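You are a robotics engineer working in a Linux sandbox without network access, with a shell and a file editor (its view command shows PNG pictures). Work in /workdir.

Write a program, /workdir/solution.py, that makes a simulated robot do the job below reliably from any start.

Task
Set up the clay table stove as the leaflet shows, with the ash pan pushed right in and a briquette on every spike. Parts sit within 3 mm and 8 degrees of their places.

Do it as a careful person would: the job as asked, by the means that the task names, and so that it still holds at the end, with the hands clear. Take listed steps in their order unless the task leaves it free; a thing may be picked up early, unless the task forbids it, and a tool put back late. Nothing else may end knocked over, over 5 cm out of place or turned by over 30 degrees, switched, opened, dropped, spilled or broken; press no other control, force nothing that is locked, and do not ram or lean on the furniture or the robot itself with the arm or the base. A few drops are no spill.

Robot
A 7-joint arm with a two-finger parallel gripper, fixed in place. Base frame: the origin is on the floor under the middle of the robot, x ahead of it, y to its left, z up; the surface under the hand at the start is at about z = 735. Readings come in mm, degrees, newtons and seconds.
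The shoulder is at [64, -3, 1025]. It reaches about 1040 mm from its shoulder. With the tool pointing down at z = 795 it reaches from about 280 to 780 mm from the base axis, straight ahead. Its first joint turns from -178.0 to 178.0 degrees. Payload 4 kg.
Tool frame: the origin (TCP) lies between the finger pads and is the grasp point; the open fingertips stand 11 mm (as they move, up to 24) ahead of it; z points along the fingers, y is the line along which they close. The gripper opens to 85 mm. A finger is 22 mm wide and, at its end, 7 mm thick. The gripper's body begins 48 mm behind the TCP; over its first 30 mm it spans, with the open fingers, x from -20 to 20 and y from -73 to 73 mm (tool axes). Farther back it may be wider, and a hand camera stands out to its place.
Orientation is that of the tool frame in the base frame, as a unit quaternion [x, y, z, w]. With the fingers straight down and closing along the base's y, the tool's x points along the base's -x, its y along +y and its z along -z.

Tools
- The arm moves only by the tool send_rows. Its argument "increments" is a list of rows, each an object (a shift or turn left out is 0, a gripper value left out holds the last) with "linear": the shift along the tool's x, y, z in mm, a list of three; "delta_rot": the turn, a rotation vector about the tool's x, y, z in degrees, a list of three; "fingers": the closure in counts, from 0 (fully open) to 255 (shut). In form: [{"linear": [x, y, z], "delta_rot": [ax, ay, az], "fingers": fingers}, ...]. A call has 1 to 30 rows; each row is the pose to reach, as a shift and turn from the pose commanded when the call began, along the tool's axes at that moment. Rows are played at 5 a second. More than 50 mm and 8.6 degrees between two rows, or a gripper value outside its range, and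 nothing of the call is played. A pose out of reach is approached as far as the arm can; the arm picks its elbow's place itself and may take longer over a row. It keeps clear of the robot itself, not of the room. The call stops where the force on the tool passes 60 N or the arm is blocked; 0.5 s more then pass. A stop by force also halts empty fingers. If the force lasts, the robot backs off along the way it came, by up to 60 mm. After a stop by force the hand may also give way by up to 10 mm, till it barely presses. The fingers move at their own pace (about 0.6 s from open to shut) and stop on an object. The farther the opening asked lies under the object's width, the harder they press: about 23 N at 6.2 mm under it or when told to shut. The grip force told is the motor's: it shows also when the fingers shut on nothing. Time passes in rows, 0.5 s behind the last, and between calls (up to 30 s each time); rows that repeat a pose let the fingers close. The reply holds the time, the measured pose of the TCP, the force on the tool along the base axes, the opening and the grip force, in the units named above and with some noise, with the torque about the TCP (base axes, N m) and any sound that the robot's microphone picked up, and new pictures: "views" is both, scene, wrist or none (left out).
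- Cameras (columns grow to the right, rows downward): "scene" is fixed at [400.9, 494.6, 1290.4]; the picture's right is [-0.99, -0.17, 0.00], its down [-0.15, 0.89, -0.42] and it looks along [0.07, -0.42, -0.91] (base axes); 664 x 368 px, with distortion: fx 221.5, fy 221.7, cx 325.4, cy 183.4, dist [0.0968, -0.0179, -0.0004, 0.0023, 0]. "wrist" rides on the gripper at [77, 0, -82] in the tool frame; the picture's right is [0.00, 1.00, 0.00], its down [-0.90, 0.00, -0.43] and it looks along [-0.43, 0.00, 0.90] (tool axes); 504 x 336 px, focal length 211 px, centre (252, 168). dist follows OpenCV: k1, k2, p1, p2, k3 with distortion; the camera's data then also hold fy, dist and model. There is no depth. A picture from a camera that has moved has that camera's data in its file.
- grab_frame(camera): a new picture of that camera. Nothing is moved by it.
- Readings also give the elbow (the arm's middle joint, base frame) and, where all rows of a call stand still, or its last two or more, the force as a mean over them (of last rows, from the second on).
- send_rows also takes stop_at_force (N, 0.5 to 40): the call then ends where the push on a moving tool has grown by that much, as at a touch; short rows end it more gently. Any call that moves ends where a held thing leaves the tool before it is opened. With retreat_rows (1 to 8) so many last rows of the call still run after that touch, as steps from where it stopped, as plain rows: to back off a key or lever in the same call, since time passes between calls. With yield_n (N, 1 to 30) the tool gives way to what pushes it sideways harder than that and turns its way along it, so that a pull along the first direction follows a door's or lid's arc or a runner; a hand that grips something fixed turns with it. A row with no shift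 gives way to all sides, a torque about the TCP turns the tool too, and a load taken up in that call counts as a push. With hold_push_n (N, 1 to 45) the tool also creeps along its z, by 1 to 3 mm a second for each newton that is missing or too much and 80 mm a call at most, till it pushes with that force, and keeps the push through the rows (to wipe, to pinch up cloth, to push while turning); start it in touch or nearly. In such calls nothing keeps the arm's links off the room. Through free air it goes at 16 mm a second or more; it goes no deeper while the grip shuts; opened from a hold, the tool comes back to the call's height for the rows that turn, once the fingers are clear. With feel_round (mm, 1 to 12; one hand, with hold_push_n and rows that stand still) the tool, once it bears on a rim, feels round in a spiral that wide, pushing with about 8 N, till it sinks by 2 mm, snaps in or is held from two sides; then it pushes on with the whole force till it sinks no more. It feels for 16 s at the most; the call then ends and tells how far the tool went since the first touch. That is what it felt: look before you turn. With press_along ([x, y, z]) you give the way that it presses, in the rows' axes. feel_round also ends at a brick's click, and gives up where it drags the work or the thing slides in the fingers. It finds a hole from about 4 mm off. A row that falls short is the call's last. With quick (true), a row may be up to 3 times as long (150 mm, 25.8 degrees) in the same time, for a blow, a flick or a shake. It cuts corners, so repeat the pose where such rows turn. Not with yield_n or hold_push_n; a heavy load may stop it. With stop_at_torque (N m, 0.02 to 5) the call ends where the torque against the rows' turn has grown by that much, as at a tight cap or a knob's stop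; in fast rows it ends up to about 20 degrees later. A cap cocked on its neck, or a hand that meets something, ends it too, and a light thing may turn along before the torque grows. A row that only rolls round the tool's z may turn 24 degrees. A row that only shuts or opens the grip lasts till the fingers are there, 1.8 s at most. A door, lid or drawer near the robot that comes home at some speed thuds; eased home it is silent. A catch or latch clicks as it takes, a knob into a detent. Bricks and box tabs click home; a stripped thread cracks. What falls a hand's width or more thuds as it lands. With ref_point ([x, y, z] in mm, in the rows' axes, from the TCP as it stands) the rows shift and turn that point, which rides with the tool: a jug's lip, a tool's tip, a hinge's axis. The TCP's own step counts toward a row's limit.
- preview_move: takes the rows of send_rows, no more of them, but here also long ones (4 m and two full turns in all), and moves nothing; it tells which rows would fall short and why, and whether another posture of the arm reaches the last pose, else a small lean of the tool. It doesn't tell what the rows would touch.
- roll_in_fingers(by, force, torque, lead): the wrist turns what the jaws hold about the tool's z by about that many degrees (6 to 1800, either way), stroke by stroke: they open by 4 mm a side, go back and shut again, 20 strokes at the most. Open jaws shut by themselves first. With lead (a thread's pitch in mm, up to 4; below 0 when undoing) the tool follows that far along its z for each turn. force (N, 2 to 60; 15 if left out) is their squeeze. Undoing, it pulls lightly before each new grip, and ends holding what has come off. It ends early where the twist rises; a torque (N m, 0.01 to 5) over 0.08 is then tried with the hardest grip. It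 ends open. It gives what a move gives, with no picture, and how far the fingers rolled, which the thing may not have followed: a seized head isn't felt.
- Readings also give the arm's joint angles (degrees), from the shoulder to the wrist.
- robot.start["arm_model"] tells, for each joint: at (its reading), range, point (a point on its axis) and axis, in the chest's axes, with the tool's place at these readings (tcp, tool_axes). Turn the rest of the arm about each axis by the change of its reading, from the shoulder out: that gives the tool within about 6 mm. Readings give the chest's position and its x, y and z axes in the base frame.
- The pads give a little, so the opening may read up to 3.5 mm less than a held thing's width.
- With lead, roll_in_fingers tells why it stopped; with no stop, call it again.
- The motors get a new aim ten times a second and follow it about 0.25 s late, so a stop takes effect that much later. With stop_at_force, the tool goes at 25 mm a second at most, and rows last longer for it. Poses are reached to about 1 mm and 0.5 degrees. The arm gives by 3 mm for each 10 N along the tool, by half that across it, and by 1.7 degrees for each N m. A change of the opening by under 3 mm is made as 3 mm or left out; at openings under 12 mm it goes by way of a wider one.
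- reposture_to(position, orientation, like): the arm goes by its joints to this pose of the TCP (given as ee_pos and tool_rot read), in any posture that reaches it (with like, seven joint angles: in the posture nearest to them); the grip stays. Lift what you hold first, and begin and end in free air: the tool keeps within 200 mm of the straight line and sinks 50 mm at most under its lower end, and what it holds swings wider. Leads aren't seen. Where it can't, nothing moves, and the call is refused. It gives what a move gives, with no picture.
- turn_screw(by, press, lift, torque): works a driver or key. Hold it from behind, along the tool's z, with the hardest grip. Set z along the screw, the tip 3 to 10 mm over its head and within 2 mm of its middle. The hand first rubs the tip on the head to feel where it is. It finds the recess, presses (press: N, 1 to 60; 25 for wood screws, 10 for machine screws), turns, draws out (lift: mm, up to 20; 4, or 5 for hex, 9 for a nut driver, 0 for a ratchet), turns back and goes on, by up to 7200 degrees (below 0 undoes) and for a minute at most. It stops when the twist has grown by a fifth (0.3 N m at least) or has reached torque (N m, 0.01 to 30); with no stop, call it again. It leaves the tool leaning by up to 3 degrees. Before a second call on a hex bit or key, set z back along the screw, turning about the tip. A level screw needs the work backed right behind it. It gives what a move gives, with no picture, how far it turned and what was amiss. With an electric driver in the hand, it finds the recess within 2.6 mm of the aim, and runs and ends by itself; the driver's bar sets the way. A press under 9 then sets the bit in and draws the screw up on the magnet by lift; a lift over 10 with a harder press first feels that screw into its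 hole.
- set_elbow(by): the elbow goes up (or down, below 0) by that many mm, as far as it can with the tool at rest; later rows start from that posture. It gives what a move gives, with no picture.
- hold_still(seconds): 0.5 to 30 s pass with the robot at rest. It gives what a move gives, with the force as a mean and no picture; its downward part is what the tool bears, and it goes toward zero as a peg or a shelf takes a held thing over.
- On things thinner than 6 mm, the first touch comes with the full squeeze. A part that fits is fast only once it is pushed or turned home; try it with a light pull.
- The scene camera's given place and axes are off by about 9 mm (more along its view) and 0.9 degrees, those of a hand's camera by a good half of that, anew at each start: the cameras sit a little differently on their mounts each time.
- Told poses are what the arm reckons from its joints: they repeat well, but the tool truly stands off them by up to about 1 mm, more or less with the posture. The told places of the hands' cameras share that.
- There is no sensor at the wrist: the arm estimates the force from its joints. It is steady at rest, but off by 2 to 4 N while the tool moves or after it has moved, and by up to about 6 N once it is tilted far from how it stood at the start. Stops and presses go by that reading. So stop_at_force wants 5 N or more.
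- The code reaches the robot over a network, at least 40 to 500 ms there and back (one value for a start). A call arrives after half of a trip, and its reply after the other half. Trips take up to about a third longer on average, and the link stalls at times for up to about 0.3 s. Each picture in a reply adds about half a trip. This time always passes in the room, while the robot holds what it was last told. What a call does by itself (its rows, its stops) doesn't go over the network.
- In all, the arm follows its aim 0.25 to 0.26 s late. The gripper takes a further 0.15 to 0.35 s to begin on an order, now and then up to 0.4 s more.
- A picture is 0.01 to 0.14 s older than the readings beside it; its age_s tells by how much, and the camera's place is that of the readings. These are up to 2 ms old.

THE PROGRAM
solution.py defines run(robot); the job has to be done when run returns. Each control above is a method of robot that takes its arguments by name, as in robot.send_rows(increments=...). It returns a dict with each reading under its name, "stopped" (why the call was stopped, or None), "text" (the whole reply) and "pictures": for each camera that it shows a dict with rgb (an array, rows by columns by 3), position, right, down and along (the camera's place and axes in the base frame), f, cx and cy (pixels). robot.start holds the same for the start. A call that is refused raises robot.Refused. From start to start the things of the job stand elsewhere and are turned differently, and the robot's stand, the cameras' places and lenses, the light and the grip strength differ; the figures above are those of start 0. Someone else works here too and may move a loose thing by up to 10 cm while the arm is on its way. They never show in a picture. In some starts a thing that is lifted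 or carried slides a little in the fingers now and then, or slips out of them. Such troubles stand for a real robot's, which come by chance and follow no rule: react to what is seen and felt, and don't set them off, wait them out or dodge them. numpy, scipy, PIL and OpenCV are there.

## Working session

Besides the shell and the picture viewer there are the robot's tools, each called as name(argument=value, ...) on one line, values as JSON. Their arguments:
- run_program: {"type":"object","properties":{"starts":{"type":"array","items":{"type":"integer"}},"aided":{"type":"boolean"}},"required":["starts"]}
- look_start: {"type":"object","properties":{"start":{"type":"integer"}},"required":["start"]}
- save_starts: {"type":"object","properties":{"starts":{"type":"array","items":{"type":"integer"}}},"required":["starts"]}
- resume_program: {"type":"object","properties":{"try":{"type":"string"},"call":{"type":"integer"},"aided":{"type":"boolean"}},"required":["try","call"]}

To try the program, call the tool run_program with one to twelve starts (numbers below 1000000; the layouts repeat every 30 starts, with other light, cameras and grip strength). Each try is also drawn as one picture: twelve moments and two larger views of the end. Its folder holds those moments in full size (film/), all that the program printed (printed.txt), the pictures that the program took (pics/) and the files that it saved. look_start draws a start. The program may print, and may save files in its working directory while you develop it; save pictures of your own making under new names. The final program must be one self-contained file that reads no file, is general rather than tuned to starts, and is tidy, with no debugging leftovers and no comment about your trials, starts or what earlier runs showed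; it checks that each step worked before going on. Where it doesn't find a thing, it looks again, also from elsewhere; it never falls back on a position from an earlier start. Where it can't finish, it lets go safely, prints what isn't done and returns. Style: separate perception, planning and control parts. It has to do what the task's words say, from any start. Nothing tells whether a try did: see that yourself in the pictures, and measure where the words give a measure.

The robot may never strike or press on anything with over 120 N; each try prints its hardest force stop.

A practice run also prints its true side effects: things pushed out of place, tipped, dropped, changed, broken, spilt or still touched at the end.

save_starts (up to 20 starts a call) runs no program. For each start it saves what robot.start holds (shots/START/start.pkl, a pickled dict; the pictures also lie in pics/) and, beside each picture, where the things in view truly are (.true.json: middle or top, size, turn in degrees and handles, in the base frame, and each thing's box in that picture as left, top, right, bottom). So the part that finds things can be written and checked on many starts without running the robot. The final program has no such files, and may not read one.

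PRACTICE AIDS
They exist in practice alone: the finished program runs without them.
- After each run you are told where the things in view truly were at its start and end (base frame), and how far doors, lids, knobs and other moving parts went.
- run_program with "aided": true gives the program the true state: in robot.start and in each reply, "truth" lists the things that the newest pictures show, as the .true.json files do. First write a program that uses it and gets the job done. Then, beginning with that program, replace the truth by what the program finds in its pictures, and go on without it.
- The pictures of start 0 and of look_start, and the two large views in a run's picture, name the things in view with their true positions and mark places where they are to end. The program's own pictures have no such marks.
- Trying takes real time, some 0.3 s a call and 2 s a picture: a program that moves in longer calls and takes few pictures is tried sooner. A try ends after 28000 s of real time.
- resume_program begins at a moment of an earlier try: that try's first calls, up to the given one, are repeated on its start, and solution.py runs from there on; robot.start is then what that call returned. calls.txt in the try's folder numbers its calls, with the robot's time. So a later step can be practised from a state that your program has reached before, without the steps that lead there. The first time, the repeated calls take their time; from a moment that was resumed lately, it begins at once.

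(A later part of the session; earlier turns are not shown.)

run_program(starts=[102,160,163,181,182,191,195,197,198,199,203,204], aided=true)

```text
start 102: the program ran to its end; ended at 728 s after 371 calls; force stops 0; side effects: none; picture: runs/042_start102/film.png
truly, at the start (base frame, mm): ash pan middle [540.0, 11.0, 760.0], turned 0.0 degrees; spiked grate middle [702.0, -41.0, 776.0], turned -60.0 degrees; short charcoal briquette middle [495.0, -196.0, 771.0], turned -54.0 degrees; short charcoal briquette middle [595.0, -196.0, 771.0], turned -79.0 degrees; short charcoal briquette middle [665.0, -196.0, 771.0], turned -68.0 degrees; short charcoal briquette middle [770.0, -208.0, 771.0], turned -174.0 degrees; short charcoal briquette middle [520.0, -126.0, 771.0], turned -46.0 degrees; short charcoal briquette middle [588.0, -131.0, 771.0], turned -35.0 degrees; pan rest middle [508.0, 384.0, 758.0], turned -90.0 degrees; pan rest middle [534.0, 340.0, 758.0], turned 130.0 degrees; pan rest middle [508.0, 272.0, 758.0], turned -90.0 degrees; domed grill pan middle [638.0, 499.0, 775.0], turned 0.0 degrees
truly, at the end (base frame, mm): ash pan middle [633.0, 194.0, 772.0], turned -90.0 degrees; domed grill pan middle [673.0, 194.0, 901.0], turned -90.0 degrees; clay table stove middle [672.0, 194.0, 801.0], turned -90.0 degrees; stove kit board middle [640.0, 194.0, 748.0], turned -90.0 degrees
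The stove is set up.

start 160: the program ran to its end; ended at 645 s after 335 calls; force stops 0; side effects: none; picture: runs/042_start160/film.png
truly, at the start (base frame, mm): ash pan middle [490.0, 11.0, 760.0], turned 0.0 degrees; spiked grate middle [652.0, -41.0, 776.0], turned -60.0 degrees; short charcoal briquette middle [475.0, -196.0, 771.0], turned -90.0 degrees; short charcoal briquette middle [545.0, -196.0, 771.0], turned -79.0 degrees; short charcoal briquette middle [615.0, -196.0, 771.0], turned -68.0 degrees; short charcoal briquette middle [707.0, -229.0, 771.0], turned 62.0 degrees; short charcoal briquette middle [470.0, -126.0, 771.0], turned -46.0 degrees; short charcoal briquette middle [538.0, -131.0, 771.0], turned -35.0 degrees; pan rest middle [369.0, 414.0, 748.0], turned -58.0 degrees; pan rest middle [538.0, 368.0, 758.0], turned -48.0 degrees; pan rest middle [458.0, 272.0, 758.0], turned -90.0 degrees; domed grill pan middle [613.0, 547.0, 775.0], turned -177.0 degrees
truly, at the end (base frame, mm): ash pan middle [583.0, 194.0, 772.0], turned -90.0 degrees; pan rest middle [537.0, 244.0, 858.0], turned -88.0 degrees; domed grill pan middle [622.0, 193.0, 901.0], turned 89.0 degrees; clay table stove middle [622.0, 194.0, 801.0], turned -90.0 degrees; stove kit board middle [590.0, 194.0, 748.0], turned -90.0 degrees
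The stove is set up.

start 163: the program ran to its end; ended at 733 s after 367 calls; force stops 0; side effects: none; picture: runs/042_start163/film.png
truly, at the start (base frame, mm): ash pan middle [490.0, 11.0, 760.0], turned 0.0 degrees; spiked grate middle [652.0, -41.0, 776.0], turned -60.0 degrees; short charcoal briquette middle [458.0, -162.0, 771.0], turned 5.0 degrees; short charcoal briquette middle [545.0, -196.0, 771.0], turned -79.0 degrees; short charcoal briquette middle [615.0, -196.0, 771.0], turned -68.0 degrees; short charcoal briquette middle [682.0, -211.0, 771.0], turned 32.0 degrees; short charcoal briquette middle [407.0, -93.0, 761.0], turned 90.0 degrees; short charcoal briquette middle [538.0, -131.0, 771.0], turned -35.0 degrees; pan rest middle [537.0, 340.0, 758.0], turned 29.0 degrees; pan rest middle [405.0, 431.0, 748.0], turned -12.0 degrees; pan rest middle [458.0, 272.0, 758.0], turned -90.0 degrees; domed grill pan middle [588.0, 499.0, 775.0], turned 0.0 degrees; clay table stove middle [622.0, 194.0, 801.0], turned -90.0 degrees
truly, at the end (base frame, mm): ash pan middle [583.0, 194.0, 772.0], turned -90.0 degrees; pan rest middle [537.0, 244.0, 858.0], turned 18.0 degrees; domed grill pan middle [622.0, 194.0, 901.0], turned -90.0 degrees; clay table stove middle [622.0, 194.0, 801.0], turned -90.0 degrees; stove kit board middle [590.0, 194.0, 748.0], turned -90.0 degrees
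briquette 2: the fingers did not close on the briquette
The stove is set up.

start 181: the program ran to its end; ended at 1907 s after 843 calls; force stops 1, the hardest at 60 N; side effects: none; picture: runs/042_start181/film.png
truly, at the start (base frame, mm): ash pan middle [590.0, 111.0, 760.0], turned 0.0 degrees; spiked grate middle [752.0, 59.0, 776.0], turned -60.0 degrees; short charcoal briquette middle [575.0, -96.0, 771.0], turned -90.0 degrees; short charcoal briquette middle [645.0, -96.0, 771.0], turned -79.0 degrees; short charcoal briquette middle [715.0, -96.0, 771.0], turned -68.0 degrees; short charcoal briquette middle [785.0, -96.0, 771.0], turned -57.0 degrees; short charcoal briquette middle [480.0, 44.0, 761.0], turned 172.0 degrees; short charcoal briquette middle [638.0, -31.0, 771.0], turned -35.0 degrees; pan rest middle [482.0, 546.0, 748.0], turned -177.0 degrees; pan rest middle [622.0, 440.0, 758.0], turned -61.0 degrees; pan rest middle [558.0, 372.0, 758.0], turned -90.0 degrees; domed grill pan middle [688.0, 599.0, 775.0], turned 0.0 degrees
truly, at the end (base frame, mm): ash pan middle [684.0, 295.0, 772.0], turned -90.0 degrees; spiked grate middle [722.0, 294.0, 822.0], turned -30.0 degrees; short charcoal briquette middle [695.0, 340.0, 822.0], turned -90.0 degrees; short charcoal briquette middle [749.0, 340.0, 822.0], turned -30.0 degrees; short charcoal briquette middle [668.0, 294.0, 822.0], turned -150.0 degrees; short charcoal briquette middle [776.0, 294.0, 822.0], turned -30.0 degrees; short charcoal briquette middle [696.0, 248.0, 822.0], turned -149.0 degrees; short charcoal briquette middle [749.0, 247.0, 822.0], turned 30.0 degrees; pan rest middle [722.0, 195.0, 858.0], turned 148.0 degrees; pan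 rest middle [808.0, 344.0, 858.0], turned -30.0 degrees; pan rest middle [637.0, 344.0, 858.0], turned -124.0 degrees; domed grill pan middle [688.0, 599.0, 775.0], turned 0.0 degrees; clay table stove middle [722.0, 294.0, 801.0], turned -90.0 degrees; stove kit board middle [690.0, 294.0, 748.0], turned -90.0 degrees; stove leaflet middle [970.0, -36.0, 868.0], turned -90.0 degrees
grate: things are not where they were around the grate
briquette 2: a move was stopped (stopped in row 6: the held thing left the tool; the commanded pose is now the measured one)
ash pan: the ash pan is not seen in its place
ash pan: the ash pan is not seen in its place
ash pan: the ash pan is not seen in its place
ash pan: the ash pan is not seen in its place
ash pan: a move was stopped (stopped in row 21: the force on the tool passed its limit at 60 N (the readings are from after the stop); the commanded pose is now the measured one)
ash pan: the ash pan is not seen in its place
ash pan: things are not where they were around the ash pan
ash pan: the ash pan is not seen in its place
Stopped: the ash pan could not be put in its place. Not put in place: ash pan, grill pan.

start 182: the program ran to its end; ended at 1238 s after 577 calls; force stops 0; side effects: none; picture: runs/042_start182/film.png
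truly, at the start (base frame, mm): ash pan middle [485.0, 70.0, 757.0], turned 92.0 degrees; spiked grate middle [752.0, 9.0, 776.0], turned -60.0 degrees; short charcoal briquette middle [546.0, -154.0, 771.0], turned -104.0 degrees; short charcoal briquette middle [645.0, -146.0, 771.0], turned -79.0 degrees; short charcoal briquette middle [715.0, -146.0, 771.0], turned -68.0 degrees; short charcoal briquette middle [785.0, -146.0, 771.0], turned -57.0 degrees; short charcoal briquette middle [495.0, 3.0, 752.0], turned 91.0 degrees; short charcoal briquette middle [638.0, -81.0, 771.0], turned -35.0 degrees; pan rest middle [467.0, 451.0, 748.0], turned -53.0 degrees; pan rest middle [558.0, 378.0, 758.0], turned -90.0 degrees; pan rest middle [558.0, 322.0, 758.0], turned -90.0 degrees; domed grill pan middle [713.0, 577.0, 775.0], turned -83.0 degrees
truly, at the end (base frame, mm): ash pan middle [684.0, 245.0, 772.0], turned -90.0 degrees; pan rest middle [637.0, 293.0, 858.0], turned -91.0 degrees; domed grill pan middle [723.0, 244.0, 901.0], turned -90.0 degrees; clay table stove middle [722.0, 244.0, 801.0], turned -90.0 degrees; stove kit board middle [690.0, 244.0, 748.0], turned -90.0 degrees
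briquette 1: things are not where they were around the briquette
briquette 2: a move was stopped (stopped in row 5: the held thing left the tool; the commanded pose is now the measured one)
grill pan: things are not where they were around the grill pan
The stove is set up.

start 191: the program ran to its end; ended at 2697 s after 955 calls; force stops 0; side effects: none; picture: runs/042_start191/film.png
truly, at the start (base frame, mm): ash pan middle [540.0, 61.0, 760.0], turned 0.0 degrees; spiked grate middle [702.0, 9.0, 776.0], turned -60.0 degrees; short charcoal briquette middle [525.0, -146.0, 771.0], turned -90.0 degrees; short charcoal briquette middle [595.0, -146.0, 771.0], turned -79.0 degrees; short charcoal briquette middle [659.0, -155.0, 771.0], turned 29.0 degrees; short charcoal briquette middle [735.0, -146.0, 771.0], turned -57.0 degrees; short charcoal briquette middle [520.0, -76.0, 771.0], turned -46.0 degrees; short charcoal briquette middle [588.0, -81.0, 771.0], turned -35.0 degrees; pan rest middle [508.0, 434.0, 758.0], turned -90.0 degrees; pan rest middle [437.0, 464.0, 748.0], turned -59.0 degrees; pan rest middle [466.0, 58.0, 748.0], turned 1.0 degrees; domed grill pan middle [638.0, 549.0, 775.0], turned 0.0 degrees
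truly, at the end (base frame, mm): ash pan middle [645.0, 250.0, 772.0], turned -97.0 degrees; spiked grate middle [685.0, 243.0, 822.0], turned -36.0 degrees; short charcoal briquette middle [720.0, 24.0, 771.0], turned 90.0 degrees; short charcoal briquette middle [570.0, 54.0, 771.0], turned -30.0 degrees; short charcoal briquette middle [705.0, 194.0, 822.0], turned -37.0 degrees; short charcoal briquette middle [631.0, -66.0, 771.0], turned -30.0 degrees; short charcoal briquette middle [509.0, -156.0, 771.0], turned -60.0 degrees; short charcoal briquette middle [511.0, 354.0, 771.0], turned 0.0 degrees; pan rest middle [774.0, 285.0, 858.0], turned -93.0 degrees; pan rest middle [604.0, 305.0, 858.0], turned -95.0 degrees; pan rest middle [672.0, 147.0, 858.0], turned -6.0 degrees; domed grill pan middle [544.0, 607.0, 775.0], turned 33.0 degrees
briquette 4: things are not where they were around the briquette
grill pan: the grill pan could not be lined up
grate: no grate was found
grate: no grate was found
grate: no grate was found
grate: no grate was found
grate: no grate was found
grate: no grate was found
Stopped: the grate could not be put in its place. Not put in place: grate, briquette 1, briquette 2, briquette 4, briquette 5, briquette 6, grill pan.

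start 195: the program ran to its end; ended at 739 s after 372 calls; force stops 0; side effects: none; picture: runs/042_start195/film.png
truly, at the start (base frame, mm): ash pan middle [490.0, 161.0, 760.0], turned 0.0 degrees; spiked grate middle [652.0, 109.0, 776.0], turned -60.0 degrees; short charcoal briquette middle [442.0, -38.0, 771.0], turned 92.0 degrees; short charcoal briquette middle [545.0, -46.0, 771.0], turned -79.0 degrees; short charcoal briquette middle [615.0, -46.0, 771.0], turned -68.0 degrees; short charcoal briquette middle [685.0, -46.0, 771.0], turned -57.0 degrees; short charcoal briquette middle [384.0, 86.0, 761.0], turned -48.0 degrees; short charcoal briquette middle [538.0, 19.0, 771.0], turned -35.0 degrees; pan rest middle [385.0, 581.0, 748.0], turned 3.0 degrees; pan rest middle [493.0, 486.0, 758.0], turned -16.0 degrees; pan rest middle [458.0, 422.0, 758.0], turned -90.0 degrees; domed grill pan middle [588.0, 649.0, 775.0], turned 0.0 degrees
truly, at the end (base frame, mm): ash pan middle [583.0, 343.0, 772.0], turned -90.0 degrees; domed grill pan middle [622.0, 344.0, 901.0], turned -90.0 degrees; clay table stove middle [622.0, 344.0, 801.0], turned -90.0 degrees; stove kit board middle [590.0, 344.0, 748.0], turned -90.0 degrees
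ash pan: the hand met something on its way to the ash pan
The stove is set up.

start 197: the program ran to its end; ended at 695 s after 348 calls; force stops 0; side effects: none; picture: runs/042_start197/film.png
truly, at the start (base frame, mm): ash pan middle [490.0, -39.0, 760.0], turned 0.0 degrees; spiked grate middle [652.0, -91.0, 776.0], turned -60.0 degrees; short charcoal briquette middle [453.0, -235.0, 771.0], turned -81.0 degrees; short charcoal briquette middle [545.0, -246.0, 771.0], turned -79.0 degrees; short charcoal briquette middle [615.0, -246.0, 771.0], turned -68.0 degrees; short charcoal briquette middle [717.0, -260.0, 771.0], turned -131.0 degrees; short charcoal briquette middle [406.0, -122.0, 761.0], turned -172.0 degrees; short charcoal briquette middle [538.0, -181.0, 771.0], turned -35.0 degrees; pan rest middle [432.0, 285.0, 758.0], turned -57.0 degrees; pan rest middle [516.0, 292.0, 758.0], turned -16.0 degrees; pan rest middle [458.0, 222.0, 758.0], turned -90.0 degrees; domed grill pan middle [588.0, 449.0, 775.0], turned 0.0 degrees
truly, at the end (base frame, mm): ash pan middle [583.0, 144.0, 772.0], turned -90.0 degrees; domed grill pan middle [621.0, 143.0, 901.0], turned -90.0 degrees; clay table stove middle [622.0, 144.0, 801.0], turned -90.0 degrees; stove kit board middle [590.0, 144.0, 748.0], turned -90.0 degrees
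The stove is set up.

start 198: the program ran to its end; ended at 730 s after 375 calls; force stops 0; side effects: none; picture: runs/042_start198/film.png
truly, at the start (base frame, mm): ash pan middle [490.0, 11.0, 760.0], turned 0.0 degrees; spiked grate middle [652.0, -41.0, 776.0], turned -60.0 degrees; short charcoal briquette middle [471.0, -156.0, 771.0], turned 104.0 degrees; short charcoal briquette middle [545.0, -196.0, 771.0], turned -79.0 degrees; short charcoal briquette middle [615.0, -196.0, 771.0], turned -68.0 degrees; short charcoal briquette middle [685.0, -196.0, 771.0], turned -57.0 degrees; short charcoal briquette middle [393.0, -43.0, 761.0], turned 18.0 degrees; short charcoal briquette middle [538.0, -131.0, 771.0], turned -35.0 degrees; pan rest middle [515.0, 334.0, 758.0], turned 174.0 degrees; pan rest middle [434.0, 345.0, 758.0], turned 89.0 degrees; pan rest middle [458.0, 272.0, 758.0], turned -90.0 degrees; domed grill pan middle [618.0, 504.0, 775.0], turned -175.0 degrees
truly, at the end (base frame, mm): ash pan middle [583.0, 194.0, 772.0], turned -90.0 degrees; pan rest middle [537.0, 243.0, 858.0], turned -90.0 degrees; domed grill pan middle [623.0, 194.0, 901.0], turned 90.0 degrees; clay table stove middle [622.0, 194.0, 801.0], turned -90.0 degrees; stove kit board middle [590.0, 194.0, 748.0], turned -90.0 degrees
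briquette 3: a move was stopped (stopped in row 5: the held thing left the tool; the commanded pose is now the measured one)
The stove is set up.

start 199: the program ran to its end; ended at 755 s after 348 calls; force stops 0; side effects: none; picture: runs/042_start199/film.png
truly, at the start (base frame, mm): ash pan middle [590.0, 11.0, 760.0], turned 0.0 degrees; spiked grate middle [752.0, -41.0, 776.0], turned -60.0 degrees; short charcoal briquette middle [587.0, -200.0, 771.0], turned -172.0 degrees; short charcoal briquette middle [645.0, -196.0, 771.0], turned -79.0 degrees; short charcoal briquette middle [715.0, -196.0, 771.0], turned -68.0 degrees; short charcoal briquette middle [802.0, -229.0, 771.0], turned 97.0 degrees; short charcoal briquette middle [570.0, -126.0, 771.0], turned -46.0 degrees; short charcoal briquette middle [638.0, -131.0, 771.0], turned -35.0 degrees; pan rest middle [558.0, 384.0, 758.0], turned -90.0 degrees; pan rest middle [484.0, 435.0, 748.0], turned -97.0 degrees; pan rest middle [558.0, 272.0, 758.0], turned -90.0 degrees; domed grill pan middle [688.0, 499.0, 775.0], turned 0.0 degrees
truly, at the end (base frame, mm): ash pan middle [684.0, 194.0, 772.0], turned -90.0 degrees; pan rest middle [637.0, 243.0, 858.0], turned -90.0 degrees; domed grill pan middle [723.0, 193.0, 901.0], turned -90.0 degrees; clay table stove middle [722.0, 194.0, 801.0], turned -90.0 degrees; stove kit board middle [690.0, 194.0, 748.0], turned -90.0 degrees
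The stove is set up.

start 203: the program ran to its end; ended at 778 s after 358 calls; force stops 0; side effects: none; picture: runs/042_start203/film.png
truly, at the start (base frame, mm): ash pan middle [490.0, 11.0, 760.0], turned 0.0 degrees; spiked grate middle [652.0, -41.0, 776.0], turned -60.0 degrees; short charcoal briquette middle [475.0, -196.0, 771.0], turned -90.0 degrees; short charcoal briquette middle [545.0, -196.0, 771.0], turned -79.0 degrees; short charcoal briquette middle [615.0, -196.0, 771.0], turned -68.0 degrees; short charcoal briquette middle [687.0, -207.0, 771.0], turned 30.0 degrees; short charcoal briquette middle [401.0, -41.0, 761.0], turned 114.0 degrees; short charcoal briquette middle [538.0, -131.0, 771.0], turned -35.0 degrees; pan rest middle [458.0, 384.0, 758.0], turned -90.0 degrees; pan rest middle [458.0, 328.0, 758.0], turned -90.0 degrees; pan rest middle [458.0, 272.0, 758.0], turned -90.0 degrees; domed grill pan middle [588.0, 499.0, 775.0], turned 0.0 degrees
truly, at the end (base frame, mm): ash pan middle [583.0, 194.0, 772.0], turned -90.0 degrees; pan rest middle [537.0, 243.0, 858.0], turned -90.0 degrees; domed grill pan middle [622.0, 193.0, 901.0], turned -90.0 degrees; clay table stove middle [622.0, 194.0, 801.0], turned -90.0 degrees; stove kit board middle [590.0, 194.0, 748.0], turned -90.0 degrees
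pan rest 2: things are not where they were around the pan rest
The stove is set up.

start 204: the program ran to its end; ended at 1214 s after 517 calls; force stops 0; side effects: none; picture: runs/042_start204/film.png
truly, at the start (base frame, mm): ash pan middle [490.0, 61.0, 760.0], turned 0.0 degrees; spiked grate middle [652.0, 9.0, 776.0], turned -60.0 degrees; short charcoal briquette middle [475.0, -146.0, 771.0], turned -90.0 degrees; short charcoal briquette middle [545.0, -146.0, 771.0], turned -79.0 degrees; short charcoal briquette middle [615.0, -146.0, 771.0], turned -68.0 degrees; short charcoal briquette middle [700.0, -183.0, 771.0], turned -167.0 degrees; short charcoal briquette middle [403.0, -30.0, 761.0], turned -145.0 degrees; short charcoal briquette middle [538.0, -81.0, 771.0], turned -35.0 degrees; pan rest middle [377.0, 480.0, 748.0], turned -8.0 degrees; pan rest middle [458.0, 378.0, 758.0], turned -90.0 degrees; pan rest middle [458.0, 322.0, 758.0], turned -90.0 degrees; domed grill pan middle [588.0, 549.0, 775.0], turned 0.0 degrees; clay table stove middle [622.0, 244.0, 801.0], turned -90.0 degrees; stove kit board middle [590.0, 244.0, 748.0], turned -90.0 degrees
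truly, at the end (base frame, mm): ash pan middle [583.0, 243.0, 772.0], turned -90.0 degrees; pan rest middle [537.0, 294.0, 858.0], turned -90.0 degrees; domed grill pan middle [622.0, 243.0, 901.0], turned -90.0 degrees; clay table stove middle [622.0, 244.0, 801.0], turned -90.0 degrees; stove kit board middle [590.0, 244.0, 748.0], turned -90.0 degrees
briquette 1: a move was stopped (stopped in row 5: the held thing left the tool; the commanded pose is now the measured one)
briquette 6: a move was stopped (stopped in row 15: the held thing left the tool; the commanded pose is now the measured one)
The stove is set up.
```

```bash
cd /workdir; ls; ls runs | tail -15; wc -l src/*.py
```

```text
__pycache__
all.txt
build.sh
dev
mont.py
old
pics
runs
shots
solution.py
src
start0
039_start163
040_start163
041_start163
042_start102
042_start160
042_start163
042_start181
042_start182
042_start191
042_start195
042_start197
042_start198
042_start199
042_start203
042_start204
  115 src/a_geometry.py
  259 src/b_models.py
  533 src/c_perception.py
  376 src/d_planning.py
  561 src/e_control.py
 1844 total
```

```bash
cd /workdir; ls runs/042_start181 runs/042_start191; cat runs/042_start181/printed.txt | tail -40; echo ------; cat runs/042_start191/printed.txt | tail -40
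```

```text
runs/042_start181:
calls.txt
film
film.png
log.txt
pics
printed.txt
solution.py
views.pkl

runs/042_start191:
calls.txt
film
film.png
log.txt
pics
printed.txt
solution.py
views.pkl
grate: things are not where they were around the grate
briquette 2: a move was stopped (stopped in row 6: the held thing left the tool; the commanded pose is now the measured one)
ash pan: the ash pan is not seen in its place
ash pan: the ash pan is not seen in its place
ash pan: the ash pan is not seen in its place
ash pan: the ash pan is not seen in its place
ash pan: a move was stopped (stopped in row 21: the force on the tool passed its limit at 60 N (the readings are from after the stop); the commanded pose is now the measured one)
ash pan: the ash pan is not seen in its place
ash pan: things are not where they were around the ash pan
ash pan: the ash pan is not seen in its place
Stopped: the ash pan could not be put in its place. Not put in place: ash pan, grill pan.
------
briquette 4: things are not where they were around the briquette
grill pan: the grill pan could not be lined up
grate: no grate was found
grate: no grate was found
grate: no grate was found
grate: no grate was found
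grate: no grate was found
grate: no grate was found
Stopped: the grate could not be put in its place. Not put in place: grate, briquette 1, briquette 2, briquette 4, briquette 5, briquette 6, grill pan.
```

```bash
cd /workdir; cat src/e_control.py
```

```text
# =============================================================================
# Control
# =============================================================================

class Setback(Exception):
    """A step did not go as planned; the scene has to be looked at again."""


class OutOfReach(Setback):
    """The arm stopped short of a pose without touching anything."""


class Arm:
    """Moves the tool through poses in the base frame and keeps the latest readings."""

    OPENINGS = (0.0, 8.3, 17.9, 32.0, 45.1, 57.9, 72.0, 85.0)
    COUNTS = (255, 230, 200, 160, 120, 80, 40, 0)
    ROWS_PER_CALL = 30

    def __init__(self, robot):
        self.robot, self.reading = robot, robot.start
        self.reach = Reach(robot.start)
        self.aim = self.pose
        self.camera = Camera(robot.start["pictures"]["wrist"], self.pose)

    @property
    def pose(self):
        pose = shift(*self.reading["ee_pos"])
        pose[:3, :3] = Rotation.from_quat(self.reading["tool_rot"]).as_matrix()
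        return pose

    @property
    def opening(self):
        return self.reading["opening"]

    @property
    def azimuth(self):
        return bearing(self.reach.wrist(self.aim))

    @property
    def is_twisted(self):
        """Whether the elbow has wandered off to one side or the wrist has flipped over."""
        return np.abs(np.subtract(self.reading["joint angles"], self.reach.joints(self.pose))).max() > 50

    def _play(self, poses, opening=None, **options):
        """Plays the poses as rows. Returns False where a stop ended them early."""
        for first in range(0, len(poses), self.ROWS_PER_CALL):
            batch = poses[first:first + self.ROWS_PER_CALL]
            steps = [inverse(self.aim) @ pose for pose in batch]
            rows = [{"linear": origin(step).tolist(), "delta_rot": rotation_vector(step).tolist()} for step in steps]
            if opening is not None:
                for row in rows:
                    row["fingers"] = int(round(np.interp(opening, self.OPENINGS, self.COUNTS)))
            self.reading = self.robot.send_rows(increments=rows, **options)
            self.aim = batch[-1]
            if self.reading["stopped"]:
                self.aim = self.pose
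                return False
            if "out of reach" in self.reading["text"] or distance(self.aim, self.pose) > 25:
                self.aim = self.pose
                raise OutOfReach("the arm fell short of a pose")
        return True

    def _line(self, start, end, step):
        """Poses from start to end, eased at both ends. The camera never swings through the robot's side."""
        (lean0, side0), (lean1, side1) = lean_and_side(start), lean_and_side(end)
        arm0, arm1 = (bearing(origin(pose) - self.reach.shoulder) for pose in (start, end))
        side0, side1 = arm0 + wrap(side0 - arm0), arm1 + wrap(side1 - arm1)
        if abs(wrap(side1 - side0)) < 10:
            side1 = side0 + wrap(side1 - side0)

        def pose_at(share):
            orientation = turn(z=side0 + share * (side1 - side0)) @ turn(*(lean0 + share * (lean1 - lean0))) @ hand(0)
            position = origin(start) + share * (origin(end) - origin(start))
            return self.reach.within_reach(located(orientation, position))

        eighths = list(itertools.pairwise(map(pose_at, np.linspace(0, 1, 9))))
        pace = max(max(distance(a, b) / step, angle_between(a, b) / min(8.0, step / 4)) for a, b in eighths)
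        count = max(1, math.ceil(1.6 * 8 * pace))
        return [pose_at(share) for share in (1 - np.cos(np.pi * np.arange(1, count + 1) / count)) / 2]

    def move(self, *stations, step=45.0, opening=None):
        """Goes through the stations in free air."""
        poses, last = [], self.aim
        for station in stations:
            if distance(last, station) + angle_between(last, station) > 0.05:
                poses += self._line(last, station, step)
                last = poses[-1]
        if not self._play(poses + [last], opening):
            raise Setback(f"a move was stopped ({self.reading['stopped']})")
        lag = inverse(self.aim) @ self.pose
        self.aim = self.aim @ shift(*0.6 * origin(lag)) @ turn(*0.6 * rotation_vector(lag))

    def settle_at(self, pose):
        """Goes to a pose close by, and corrects until the readings agree with it."""
        for _ in range(4):
            self.move(pose, step=15)
            if distance(self.pose, pose) < 0.4 and angle_between(self.pose, pose) < 0.3:
                break

    def feel_to(self, pose, last=10.0, force=8.0):
        """Goes straight to the pose, slowly over the `last` mm. Returns False where it met something before."""
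        start, length = self.aim, distance(self.aim, pose)
        slow = min(last, length)
        ways = [*np.linspace(0, length - slow, math.ceil((length - slow) / 6) + 1)[1:],
                *np.linspace(length - slow, length, math.ceil(slow / 2) + 1)[1:], length]
        swing = rotation_vector(inverse(start) @ pose)
        poses = [located(start @ turn(*share * swing), origin(start) + share * (origin(pose) - origin(start)))
                 for share in np.array(ways) / max(length, 1e-6)]
        return self._play(poses, stop_at_force=force)

    def feel_round(self, radius=4.0, force=10.0):
        """Feels downwards for a hole or a peg, in a spiral."""
        self._play([self.aim] * 3, hold_push_n=force, feel_round=radius, press_along=(-UP @ self.aim[:3, :3]).tolist())
        self.aim = self.pose

    def set_opening(self, opening):
        self._play([self.aim] * 3, opening)

    def look(self):
        self._play([self.aim], views="wrist")
        return View(self.reading["pictures"]["wrist"], self.pose, self.opening, self.camera)

    def straighten(self, height):
        """Brings the arm, by its joints, into a plain posture with the elbow up and the hand at that height."""
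        for radius in (560, 500, 420):
            position = self.reach.shoulder + radius * heading(self.azimuth)
            pose = at_height(located(hand(self.azimuth, 12), position), height)
            orientation = Rotation.from_matrix(pose[:3, :3]).as_quat().tolist()
            try:
                self.reading = self.robot.reposture_to(position=origin(pose).tolist(), orientation=orientation,
                                                       like=self.reach.joints(pose))
            except self.robot.Refused:
                continue
            self.aim = self.pose
            return

    def camera_at(self, position, orientation):
        """The tool pose with that orientation which puts the camera at the position."""
        return located(orientation, position - apply(orientation, origin(self.camera.mount)))

    def vantage(self, target, side, away, lean=25):
        """A tool pose from which the camera, turned to that side, has the target in the middle of its picture."""
        outwards = bearing(target - self.reach.shoulder)
        poses = []
        for extra in (0, 10, -10, 20, -20, 30, -30):
            orientation = turn(*extra * heading(outwards - 90)) @ hand(side, lean)
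            poses.append(self.camera_at(target - away * (orientation @ self.camera.mount)[:3, 2], orientation))
        return min(poses, key=lambda pose: round(min(self.reach.strain(pose), 99) / 3))


class Job:
    """Puts the parts in their places one after the other, and starts a step afresh where it goes wrong."""

    TABLE_HEIGHT, SURVEY_HEIGHT, FREE_HEIGHT = 735.0, 1110.0, 1075.0
    # Stations of the camera: x, y, and the side of the hand that it is on.
    SURVEY = ((530, -130, -90), (530, 90, -90), (530, 20, 90), (530, 220, 90), (530, 400, 90), (530, 560, 90))
    SECOND_SURVEY = ((480, -330, -90), (680, -200, -20), (700, 30, 0), (680, 300, 20), (600, 520, 40), (380, 600, 110))
    ATTEMPTS = 12
    HEADROOM = 22.0

    def __init__(self, robot):
        self.arm = Arm(robot)
        self.scene = self.planner = None
        self.held, self.grip, self.grasp = None, None, None
        self.hints, self.attempts = [], collections.Counter()

    # ----- Getting about -----

    def lowest(self, tool):
        """The height of the lowest point of the hand, and of what it holds, with the tool at that pose."""
        points = hand_shape(round(self.arm.opening)).corners
        if self.held:
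            points = np.vstack([points, apply(self.grasp, self.held.shape.corners)])
        return apply(tool, points)[:, 2].min()

    def overhead(self, tool):
        """The pose, raised until it is above everything on the bench."""
        top = self.scene.top if self.scene else self.TABLE_HEIGHT + 200
        headroom = self.HEADROOM + (self.grip.sag if self.held else 0.0)
        return raised(tool, max(0.0, top + headroom - self.lowest(tool)))

    def untwist(self):
        arm = self.arm
        if arm.is_twisted:
            with contextlib.suppress(OutOfReach):
                arm.move(self.overhead(arm.aim), at_height(arm.aim, max(arm.aim[2, 3], self.FREE_HEIGHT)))
            arm.straighten(self.FREE_HEIGHT)

    def travel(self, tool, opening=None):
        if not self.held:
            self.untwist()
        self.arm.move(self.overhead(self.arm.aim), self.overhead(tool), tool, opening=opening)

    def look_from(self, tool):
        with contextlib.suppress(OutOfReach):
            self.travel(tool, opening=85)
        return self.arm.look()

    # ----- Finding things -----

    def sweep(self, stations):
        """Views of the bench from above, beginning at the nearer end."""
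        poses = [self.arm.camera_at((x, y, self.SURVEY_HEIGHT), hand(side, 25)) for x, y, side in stations]
        if distance(self.arm.aim, poses[-1]) < distance(self.arm.aim, poses[0]):
            poses.reverse()
        return [self.look_from(pose) for pose in poses]

    def look_around(self, target, stations):
        """Views of a point; each station is the camera's side relative to the arm, its distance, and a lean."""
        outwards, views = bearing(target - self.arm.reach.shoulder), []
        if stations[0][0] * self.arm.reading["joint angles"][6] < 0:
            stations = stations[::-1]
        for side, away, lean in stations:
            tool = self.arm.reach.within_reach(self.overhead(self.arm.vantage(target, outwards + side, away, lean)))
            while clearance(Thing(hand_shape(85), tool), self.scene.bounds) < 10:
                tool = raised(tool, 20)
            views.append(self.look_from(tool))
        return views

    def look_into_stove(self):
        mouth = apply(self.scene.stove.pose, (0, 0, STOVE_HEIGHT))
        return self.look_around(mouth, ((80, 200, 15), (0, 200, 30), (-80, 200, 15)))

    def look_round_stove(self):
        foot = origin(self.scene.stove.pose)
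        return self.look_around(foot, ((90, 330, -10), (45, 330, 55), (-45, 330, 55), (-90, 330, -10)))

    def study_stove(self, stove):
        """Close views of the stove from several sides, with which its pose and the camera's are refined."""
        mouth = apply(stove.pose, (0, 0, STOVE_HEIGHT))
        return self.look_around(mouth, ((95, 200, 10), (0, 270, 30), (0, 170, 15), (-95, 200, 10)))

    def find_bench(self):
        """Finds the stove, calibrates the camera on it, and finds the loose parts."""
        views = []
        for stations in (self.SURVEY, self.SECOND_SURVEY):
            views += self.sweep(stations)
            stove = max(find_stove(views, self.TABLE_HEIGHT + BOARD_THICKNESS), key=evidence)
            self.scene = Scene(stove)
            views += self.study_stove(stove)
            stove = max(facings(calibrate(self.arm.camera, stove, views), views), key=evidence)
            stove = calibrate(self.arm.camera, stove, views)
            if stove.support > BELIEVED:
                self.scene = Scene(stove)
                self.planner = Planner(self.scene, self.arm.reach)
                self.scene.find_loose(views)
                self.study_small_things(lambda thing: tilt(thing.pose) > 3)
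                return
        raise Setback("the stove was not found")

    def find_stove_again(self, views):
        """Follows the stove to where it has been moved, if it can be seen there."""
        scene = self.scene
        stove = min(find_stove(views, scene.level), key=lambda way: angle_between(way.pose, scene.stove.pose))
        if stove.support > FAINT:
            motion = stove.pose @ inverse(scene.stove.pose)
            parts = [Thing(thing.shape, motion @ thing.pose) for thing in scene.placed.values()]
            stove = fit(stove, views + self.study_stove(stove), parts, ON_A_SURFACE)
            if stove.support > CONFIRMED:
                scene.move_stove(stove)

    def find_again(self):
        """Looks for the loose parts anew, from more and more places while one is not accounted for."""
        scene, views = self.scene, self.sweep(self.SURVEY)
        if scene.lacks_stove(views, scene.things(scene.stove)):
            self.find_stove_again(views)
        known = [thing for thing in scene.loose if thing not in scene.refuted]
        hints = known + self.hints + [Thing(seat.shape, seat.pose) for seat in self.open_seats()]
        scene.find_loose(views, hints)
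        for more in (self.look_into_stove, self.look_round_stove, lambda: self.sweep(self.SECOND_SURVEY)):
            if not scene.is_complete:
                views += more()
                scene.find_loose(views, hints)
        if not scene.is_complete:
            scene.find_loose(views, hints, least_credit=FAINT)
        self.study_small_things(lambda thing: tilt(thing.pose) > 3 or all(
            distance(thing.pose, other.pose) > 3 for other in known))

    def study_small_things(self, is_doubtful):
        """Looks at doubtful briquettes and pan rests from both of their ends and from one side."""
        for thing in [thing for thing in self.scene.loose if thing.shape.is_small and is_doubtful(thing)]:
            outwards = bearing(thing.centre - self.arm.reach.shoulder)
            side = wrap(bearing(thing.pose[:3, 2]) - outwards, 180) if 20 < tilt(thing.pose) < 160 else 0.0
            stations = ((side, 200, -10), (side, 200, 55), (side - math.copysign(80, side), 180, 15))
            self.scene.settle(thing, self.look_around(thing.centre, stations))

    # ----- Taking and leaving -----

    def take(self, thing, grip):
        """Grips the thing after a last look from just above."""
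        arm, tool = self.arm, thing.pose @ grip.tool
        above = max(thing.corners[:, 2].max() + 20, self.scene.level + 75) - self.lowest(tool)
        self.travel(grip.backed_off(tool, above), opening=grip.opening)
        if not self.scene.follow(thing, arm.look()):
            raise Setback(f"things are not where they were around the {thing.shape.name}")
        if self.planner.cost_to_take(thing, replace(grip, least_gap=grip.least_gap - 1)) == math.inf:
            raise Setback(f"there is no room to take the {thing.shape.name} that way")
        self.close_on(thing, grip, above)
        self.held, self.grip, self.grasp = thing, grip, inverse(arm.pose) @ thing.pose
        self.grasp[1, 3] = inverse(grip.tool)[1, 3]  # The fingers have centred it between them.
        self.scene.loose.remove(thing)
        self.planner.squeeze = arm.reading["finger_force"]

    def close_on(self, thing, grip, above):
        """Comes down to the thing from that far above it and shuts the fingers on it."""
        arm, tool = self.arm, thing.pose @ grip.tool
        arm.settle_at(grip.backed_off(tool, above))
        if not grip.along_fingers or arm.feel_to(grip.backed_off(tool, 35), last=0):
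            arm.feel_to(tool, last=8)
        if distance(arm.pose, tool) > 4:
            self.back_off(grip)
            raise Setback(f"the hand met something on its way to the {thing.shape.name}")
        arm.set_opening(0)
        if not max(1.5, grip.width - 6) < arm.opening < grip.width + 6:
            arm.set_opening(grip.opening)
            self.back_off(grip)
            raise Setback(f"the fingers did not close on the {thing.shape.name}")

    def back_off(self, grip):
        self.arm.move(grip.backed_off(self.arm.aim, 35), grip.backed_off(self.arm.aim, 65), step=20)

    def has_hold(self):
        return self.arm.opening > max(1.5, self.grip.width - 8)

    def check_hold(self):
        if not self.has_hold():
            raise Setback(f"the {self.held.shape.name} slipped out of the fingers")

    def measure_grasp(self):
        """Sees how the part sits in the fingers now. Returns the view."""
        view = self.arm.look()
        self.check_hold()
        found = find_in_hand(self.held.shape, self.grasp, view, self.scene.things())
        if found.support > FAINT and not self.grip.blind:
            self.grasp = inverse(self.arm.pose) @ found.pose
        return view

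    def take_bearings(self):
        """Measures the grasp. Returns the stove's apparent shift in the same picture."""
        views = [self.measure_grasp()]
        others = [Thing(self.held.shape, self.arm.pose @ self.grasp), *self.scene.things(self.scene.stove)]
        if self.scene.lacks_stove(views, others):
            raise Setback("the stove is not where it was")
        return self.scene.drift(views, others)

    def tool_for(self, pose):
        """The tool pose that gives the held part that pose."""
        return pose @ inverse(self.grasp)

    def lift(self):
        pan = self.held.shape is GRILL_PAN
        self.arm.move(*self.planner.way_up(self.held, self.grip) if pan else [raised(self.arm.aim, 30)], step=15)

    def carry(self, goal, lead):
        """Brings the held part above the goal. The grill pan, which may hang, is brought down far side first."""
        arm, grip, planner = self.arm, self.grip, self.planner
        if self.held.shape is not GRILL_PAN:
            return self.travel(self.overhead(self.tool_for(shift(*lead) @ goal)))
        hang = planner.hang_on_the_spot(goal, grip)
        self.travel(raised(self.overhead(hanging(goal, grip, hang) @ grip.tool), 4 * (planner.hang - hang)))
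        self.measure_grasp()
        hang = tilt(arm.pose @ self.grasp)
        stations = [arm.reach.within_reach(self.tool_for(shift(*lead) @ hanging(goal, grip, angle)))
                    for angle in np.linspace(hang, 0, 1 + math.ceil(hang / 12))]
        arm.move(at_height(stations[0], arm.aim[2, 3]), step=20)
        for station in stations:
            if not arm.feel_to(station, last=0, force=12):
                break

    def line_up(self, goal, lead):
        """Brings the held part to its lead in front of the goal. Returns the goal as the camera has it there."""
        arm = self.arm
        drift = self.take_bearings()
        for _ in range(3):
            tool = self.tool_for(drift @ shift(*lead) @ goal)
            arm.move(at_height(tool, max(tool[2, 3], arm.aim[2, 3])), step=20)
            if distance(arm.aim, tool) > 3 and not arm.feel_to(tool, last=0):
                arm.move(raised(arm.aim, 25), step=15)
            drift = self.take_bearings()
            if distance(self.tool_for(drift @ shift(*lead) @ goal), arm.pose) < 3:
                break
        else:
            raise Setback(f"the {self.held.shape.name} could not be lined up")
        if self.planner.cost_to_leave(self.held, replace(self.grip, tool=inverse(self.grasp)), goal, lead) == math.inf:
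            raise Setback(f"the {self.held.shape.name} sits too badly in the fingers")
        arm.settle_at(self.tool_for(drift @ shift(*lead) @ goal))
        return drift @ goal

    def lower(self, end, last):
        """Feels the held part down to where the tool is at `end`. A wide part is centred once more on the way."""
        arm = self.arm
        if not self.held.shape.is_small:
            if not arm.feel_to(raised(end, 4), last=last - 4):
                return
            arm.settle_at(raised(end, 4))
        arm.feel_to(raised(end, -0.8), last=last)

    def put(self, goal, lead, on_peg=False):
        """Brings the part just gripped to the goal, feels it home and lets go of it."""
        arm = self.arm
        if distance(self.held.pose, goal) < 15 and angle_between(self.held.pose, goal) < 10:
            arm.move(raised(arm.aim, lead[2]), step=12)
        else:
            self.lift()
            self.carry(goal, lead)
        for again in (False, True):
            end = self.tool_for(self.line_up(goal, lead))
            start = arm.aim
            if math.hypot(*lead[:2]) < 1 or arm.feel_to(raised(end, lead[2]), last=0, force=10):
                self.lower(end, last=min(lead[2], 26))
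            if again and on_peg and self.has_hold() and 5 < distance(arm.pose, end) < lead[2]:
                arm.feel_round()
            self.check_hold()
            if distance(arm.pose, end) < 5:
                return self.let_go()
            arm.move(start, step=15)
        raise Setback(f"the {self.held.shape.name} would not go into its place")

    def let_go(self):
        """Opens the fingers and backs off. Returns the thing where it was left."""
        thing = Thing(self.held.shape, self.arm.pose @ self.grasp)
        self.hints, self.held = [thing], None
        self.arm.set_opening(self.grip.release)
        self.back_off(self.grip)
        return thing

    def make_way(self, things):
        """Puts one of the loose things, or one that hems it in, on a free spot, better placed for what is to come."""
        plan = self.planner.way_out(things)
        if not plan:
            raise Setback(f"there is no way to take the {things[0].shape.name}")
        self.take(plan.thing, plan.grip)
        self.put(plan.goal, 20 * UP)
        self.find_again()

    def free_hand(self):
        """Leaves the hand empty and above the bench. A part that it still holds goes back where it came from."""
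        arm = self.arm
        if self.held and self.has_hold():
            self.untwist()
            self.carry(self.held.pose, 20 * UP)
            tool = self.tool_for(self.held.pose)
            if arm.feel_to(raised(tool, 20), last=0):
                arm.feel_to(raised(tool, -3), last=23)
            self.let_go()
        self.held = None
        with contextlib.suppress(OutOfReach):
            arm.move(self.overhead(arm.aim), step=20)

    # ----- The steps of the leaflet -----

    def open_seats(self):
        return [seat for seat in seats(self.scene) if seat.name not in self.scene.placed]

    def push_home(self, thing, seat):
        """Takes the ash pan, which lies in its slot, by the handle once more and pushes it straight to its stop."""
        arm, inwards = self.arm, seat.pose[:3, 0]
        thing = Thing(ASH_PAN, shift(*(origin(thing.pose) - origin(seat.pose)) * [1, 1, 0]) @ seat.pose)
        grip = self.planner.pushing_grip(thing, seat.pose)
        home = seat.pose @ grip.tool
        self.travel(raised(thing.pose @ grip.tool, 60), opening=grip.opening)
        self.close_on(thing, grip, 60)
        if arm.feel_to(shift(*-12 * inwards) @ home, last=0, force=12):
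            arm.settle_at(shift(*-12 * inwards) @ home)
            arm.feel_to(shift(*6 * inwards) @ home, last=18)
        arm.set_opening(grip.release)
        self.back_off(grip)

    def inspect(self, seat, left):
        """The part as it is seen now; `left` is how the hand left it."""
        scene, expected = self.scene, Thing(seat.shape, seat.pose)
        if seat.shape.is_small:
            self.travel(self.overhead(self.arm.aim), opening=85)
            found = scene.seated(expected, [self.arm.look()])
            if found.support > BELIEVED and seat.is_filled(found):
                return found
        views = self.look_around(expected.centre, ((50, 250, 20), (0, 260, 40), (-50, 250, 20)))
        found = likelier(scene.seated(expected, views), scene.seated(left, views))
        if found.support < FAINT:
            raise Setback(f"the {seat.shape.name} is not seen in its place")
        return found

    def passes_review(self):
        """Checks the parts in place once more, before the grill pan hides them. Reopens the places that need it."""
        scene = self.scene
        views = self.look_around(origin(scene.stove.pose), ((25, 330, 60), (-25, 330, 60))) + self.look_into_stove()
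        for seat in seats(scene):
            if seat.name in scene.placed:
                found = scene.seated(scene.placed[seat.name], views)
                if found.shown > 40 and found.support < ABSENT:
                    del scene.placed[seat.name]
                    raise Setback(f"the {seat.name} has left its place")
                if found.support > BELIEVED and seat.is_left(found, scene.placed[seat.name]):
                    del scene.placed[seat.name]
                    scene.loose.append(found)
        return len(self.open_seats()) == 1

    def attempt(self, seat):
        """One move towards filling the seat. The part counts as placed only once it is seen there."""
        scene, planner = self.scene, self.planner
        blockers = planner.in_the_way(seat)
        parts = [thing for thing in blockers or scene.loose if thing.shape is seat.shape]
        if len(blockers) > min(1, len(parts)):
            return self.make_way([thing for thing in blockers if thing not in parts] or blockers)
        if not parts:
            raise Setback(f"no {seat.shape.name} was found")
        thing = min(parts, key=seat.errors)
        if seat.is_entered(thing):
            scene.loose.remove(thing)
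            self.travel(self.overhead(self.arm.vantage(thing.centre, self.arm.azimuth, 200)))
        else:
            if seat.shape is GRILL_PAN and not blockers and not self.passes_review():
                return
            plan = planner.fill(seat, parts)
            if not plan:
                return self.make_way(parts)
            self.take(plan.thing, plan.grip)
            thing = self.put(plan.goal, seat.lead, on_peg=seat.shape.is_small)
        if seat.shape is ASH_PAN:
            self.push_home(thing, seat)
        thing = self.inspect(seat, thing)
        if seat.is_filled(thing, at_a_pinch=self.attempts[seat.name] > 3):
            scene.placed[seat.name] = thing
        else:
            scene.loose.append(thing)

    def set_up(self):
        self.arm.straighten(max(self.arm.pose[2, 3], self.FREE_HEIGHT))
        self.find_bench()
        upset = not self.scene.is_complete
        while self.open_seats():
            seat = self.open_seats()[0]
            self.attempts[seat.name] += 1
            if self.attempts[seat.name] > self.ATTEMPTS:
                raise Setback(f"the {seat.name} could not be put in its place")
            try:
                if upset:
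                    self.free_hand()
                    self.find_again()
                    upset = False
                self.attempt(seat)
            except (Setback, self.arm.robot.Refused) as setback:
                print(f"{seat.name}: {setback}")
                upset = True


def run(robot):
    job = Job(robot)
    try:
        job.set_up()
        print("The stove is set up.")
    except (Setback, robot.Refused) as trouble:
        undone = ", ".join(seat.name for seat in job.open_seats()) if job.scene else "any of the parts"
        print(f"Stopped: {trouble}. Not put in place: {undone}.")
    try:
        job.free_hand()
    except (Setback, robot.Refused) as trouble:
        print(f"The hand could not be freed: {trouble}.")
```

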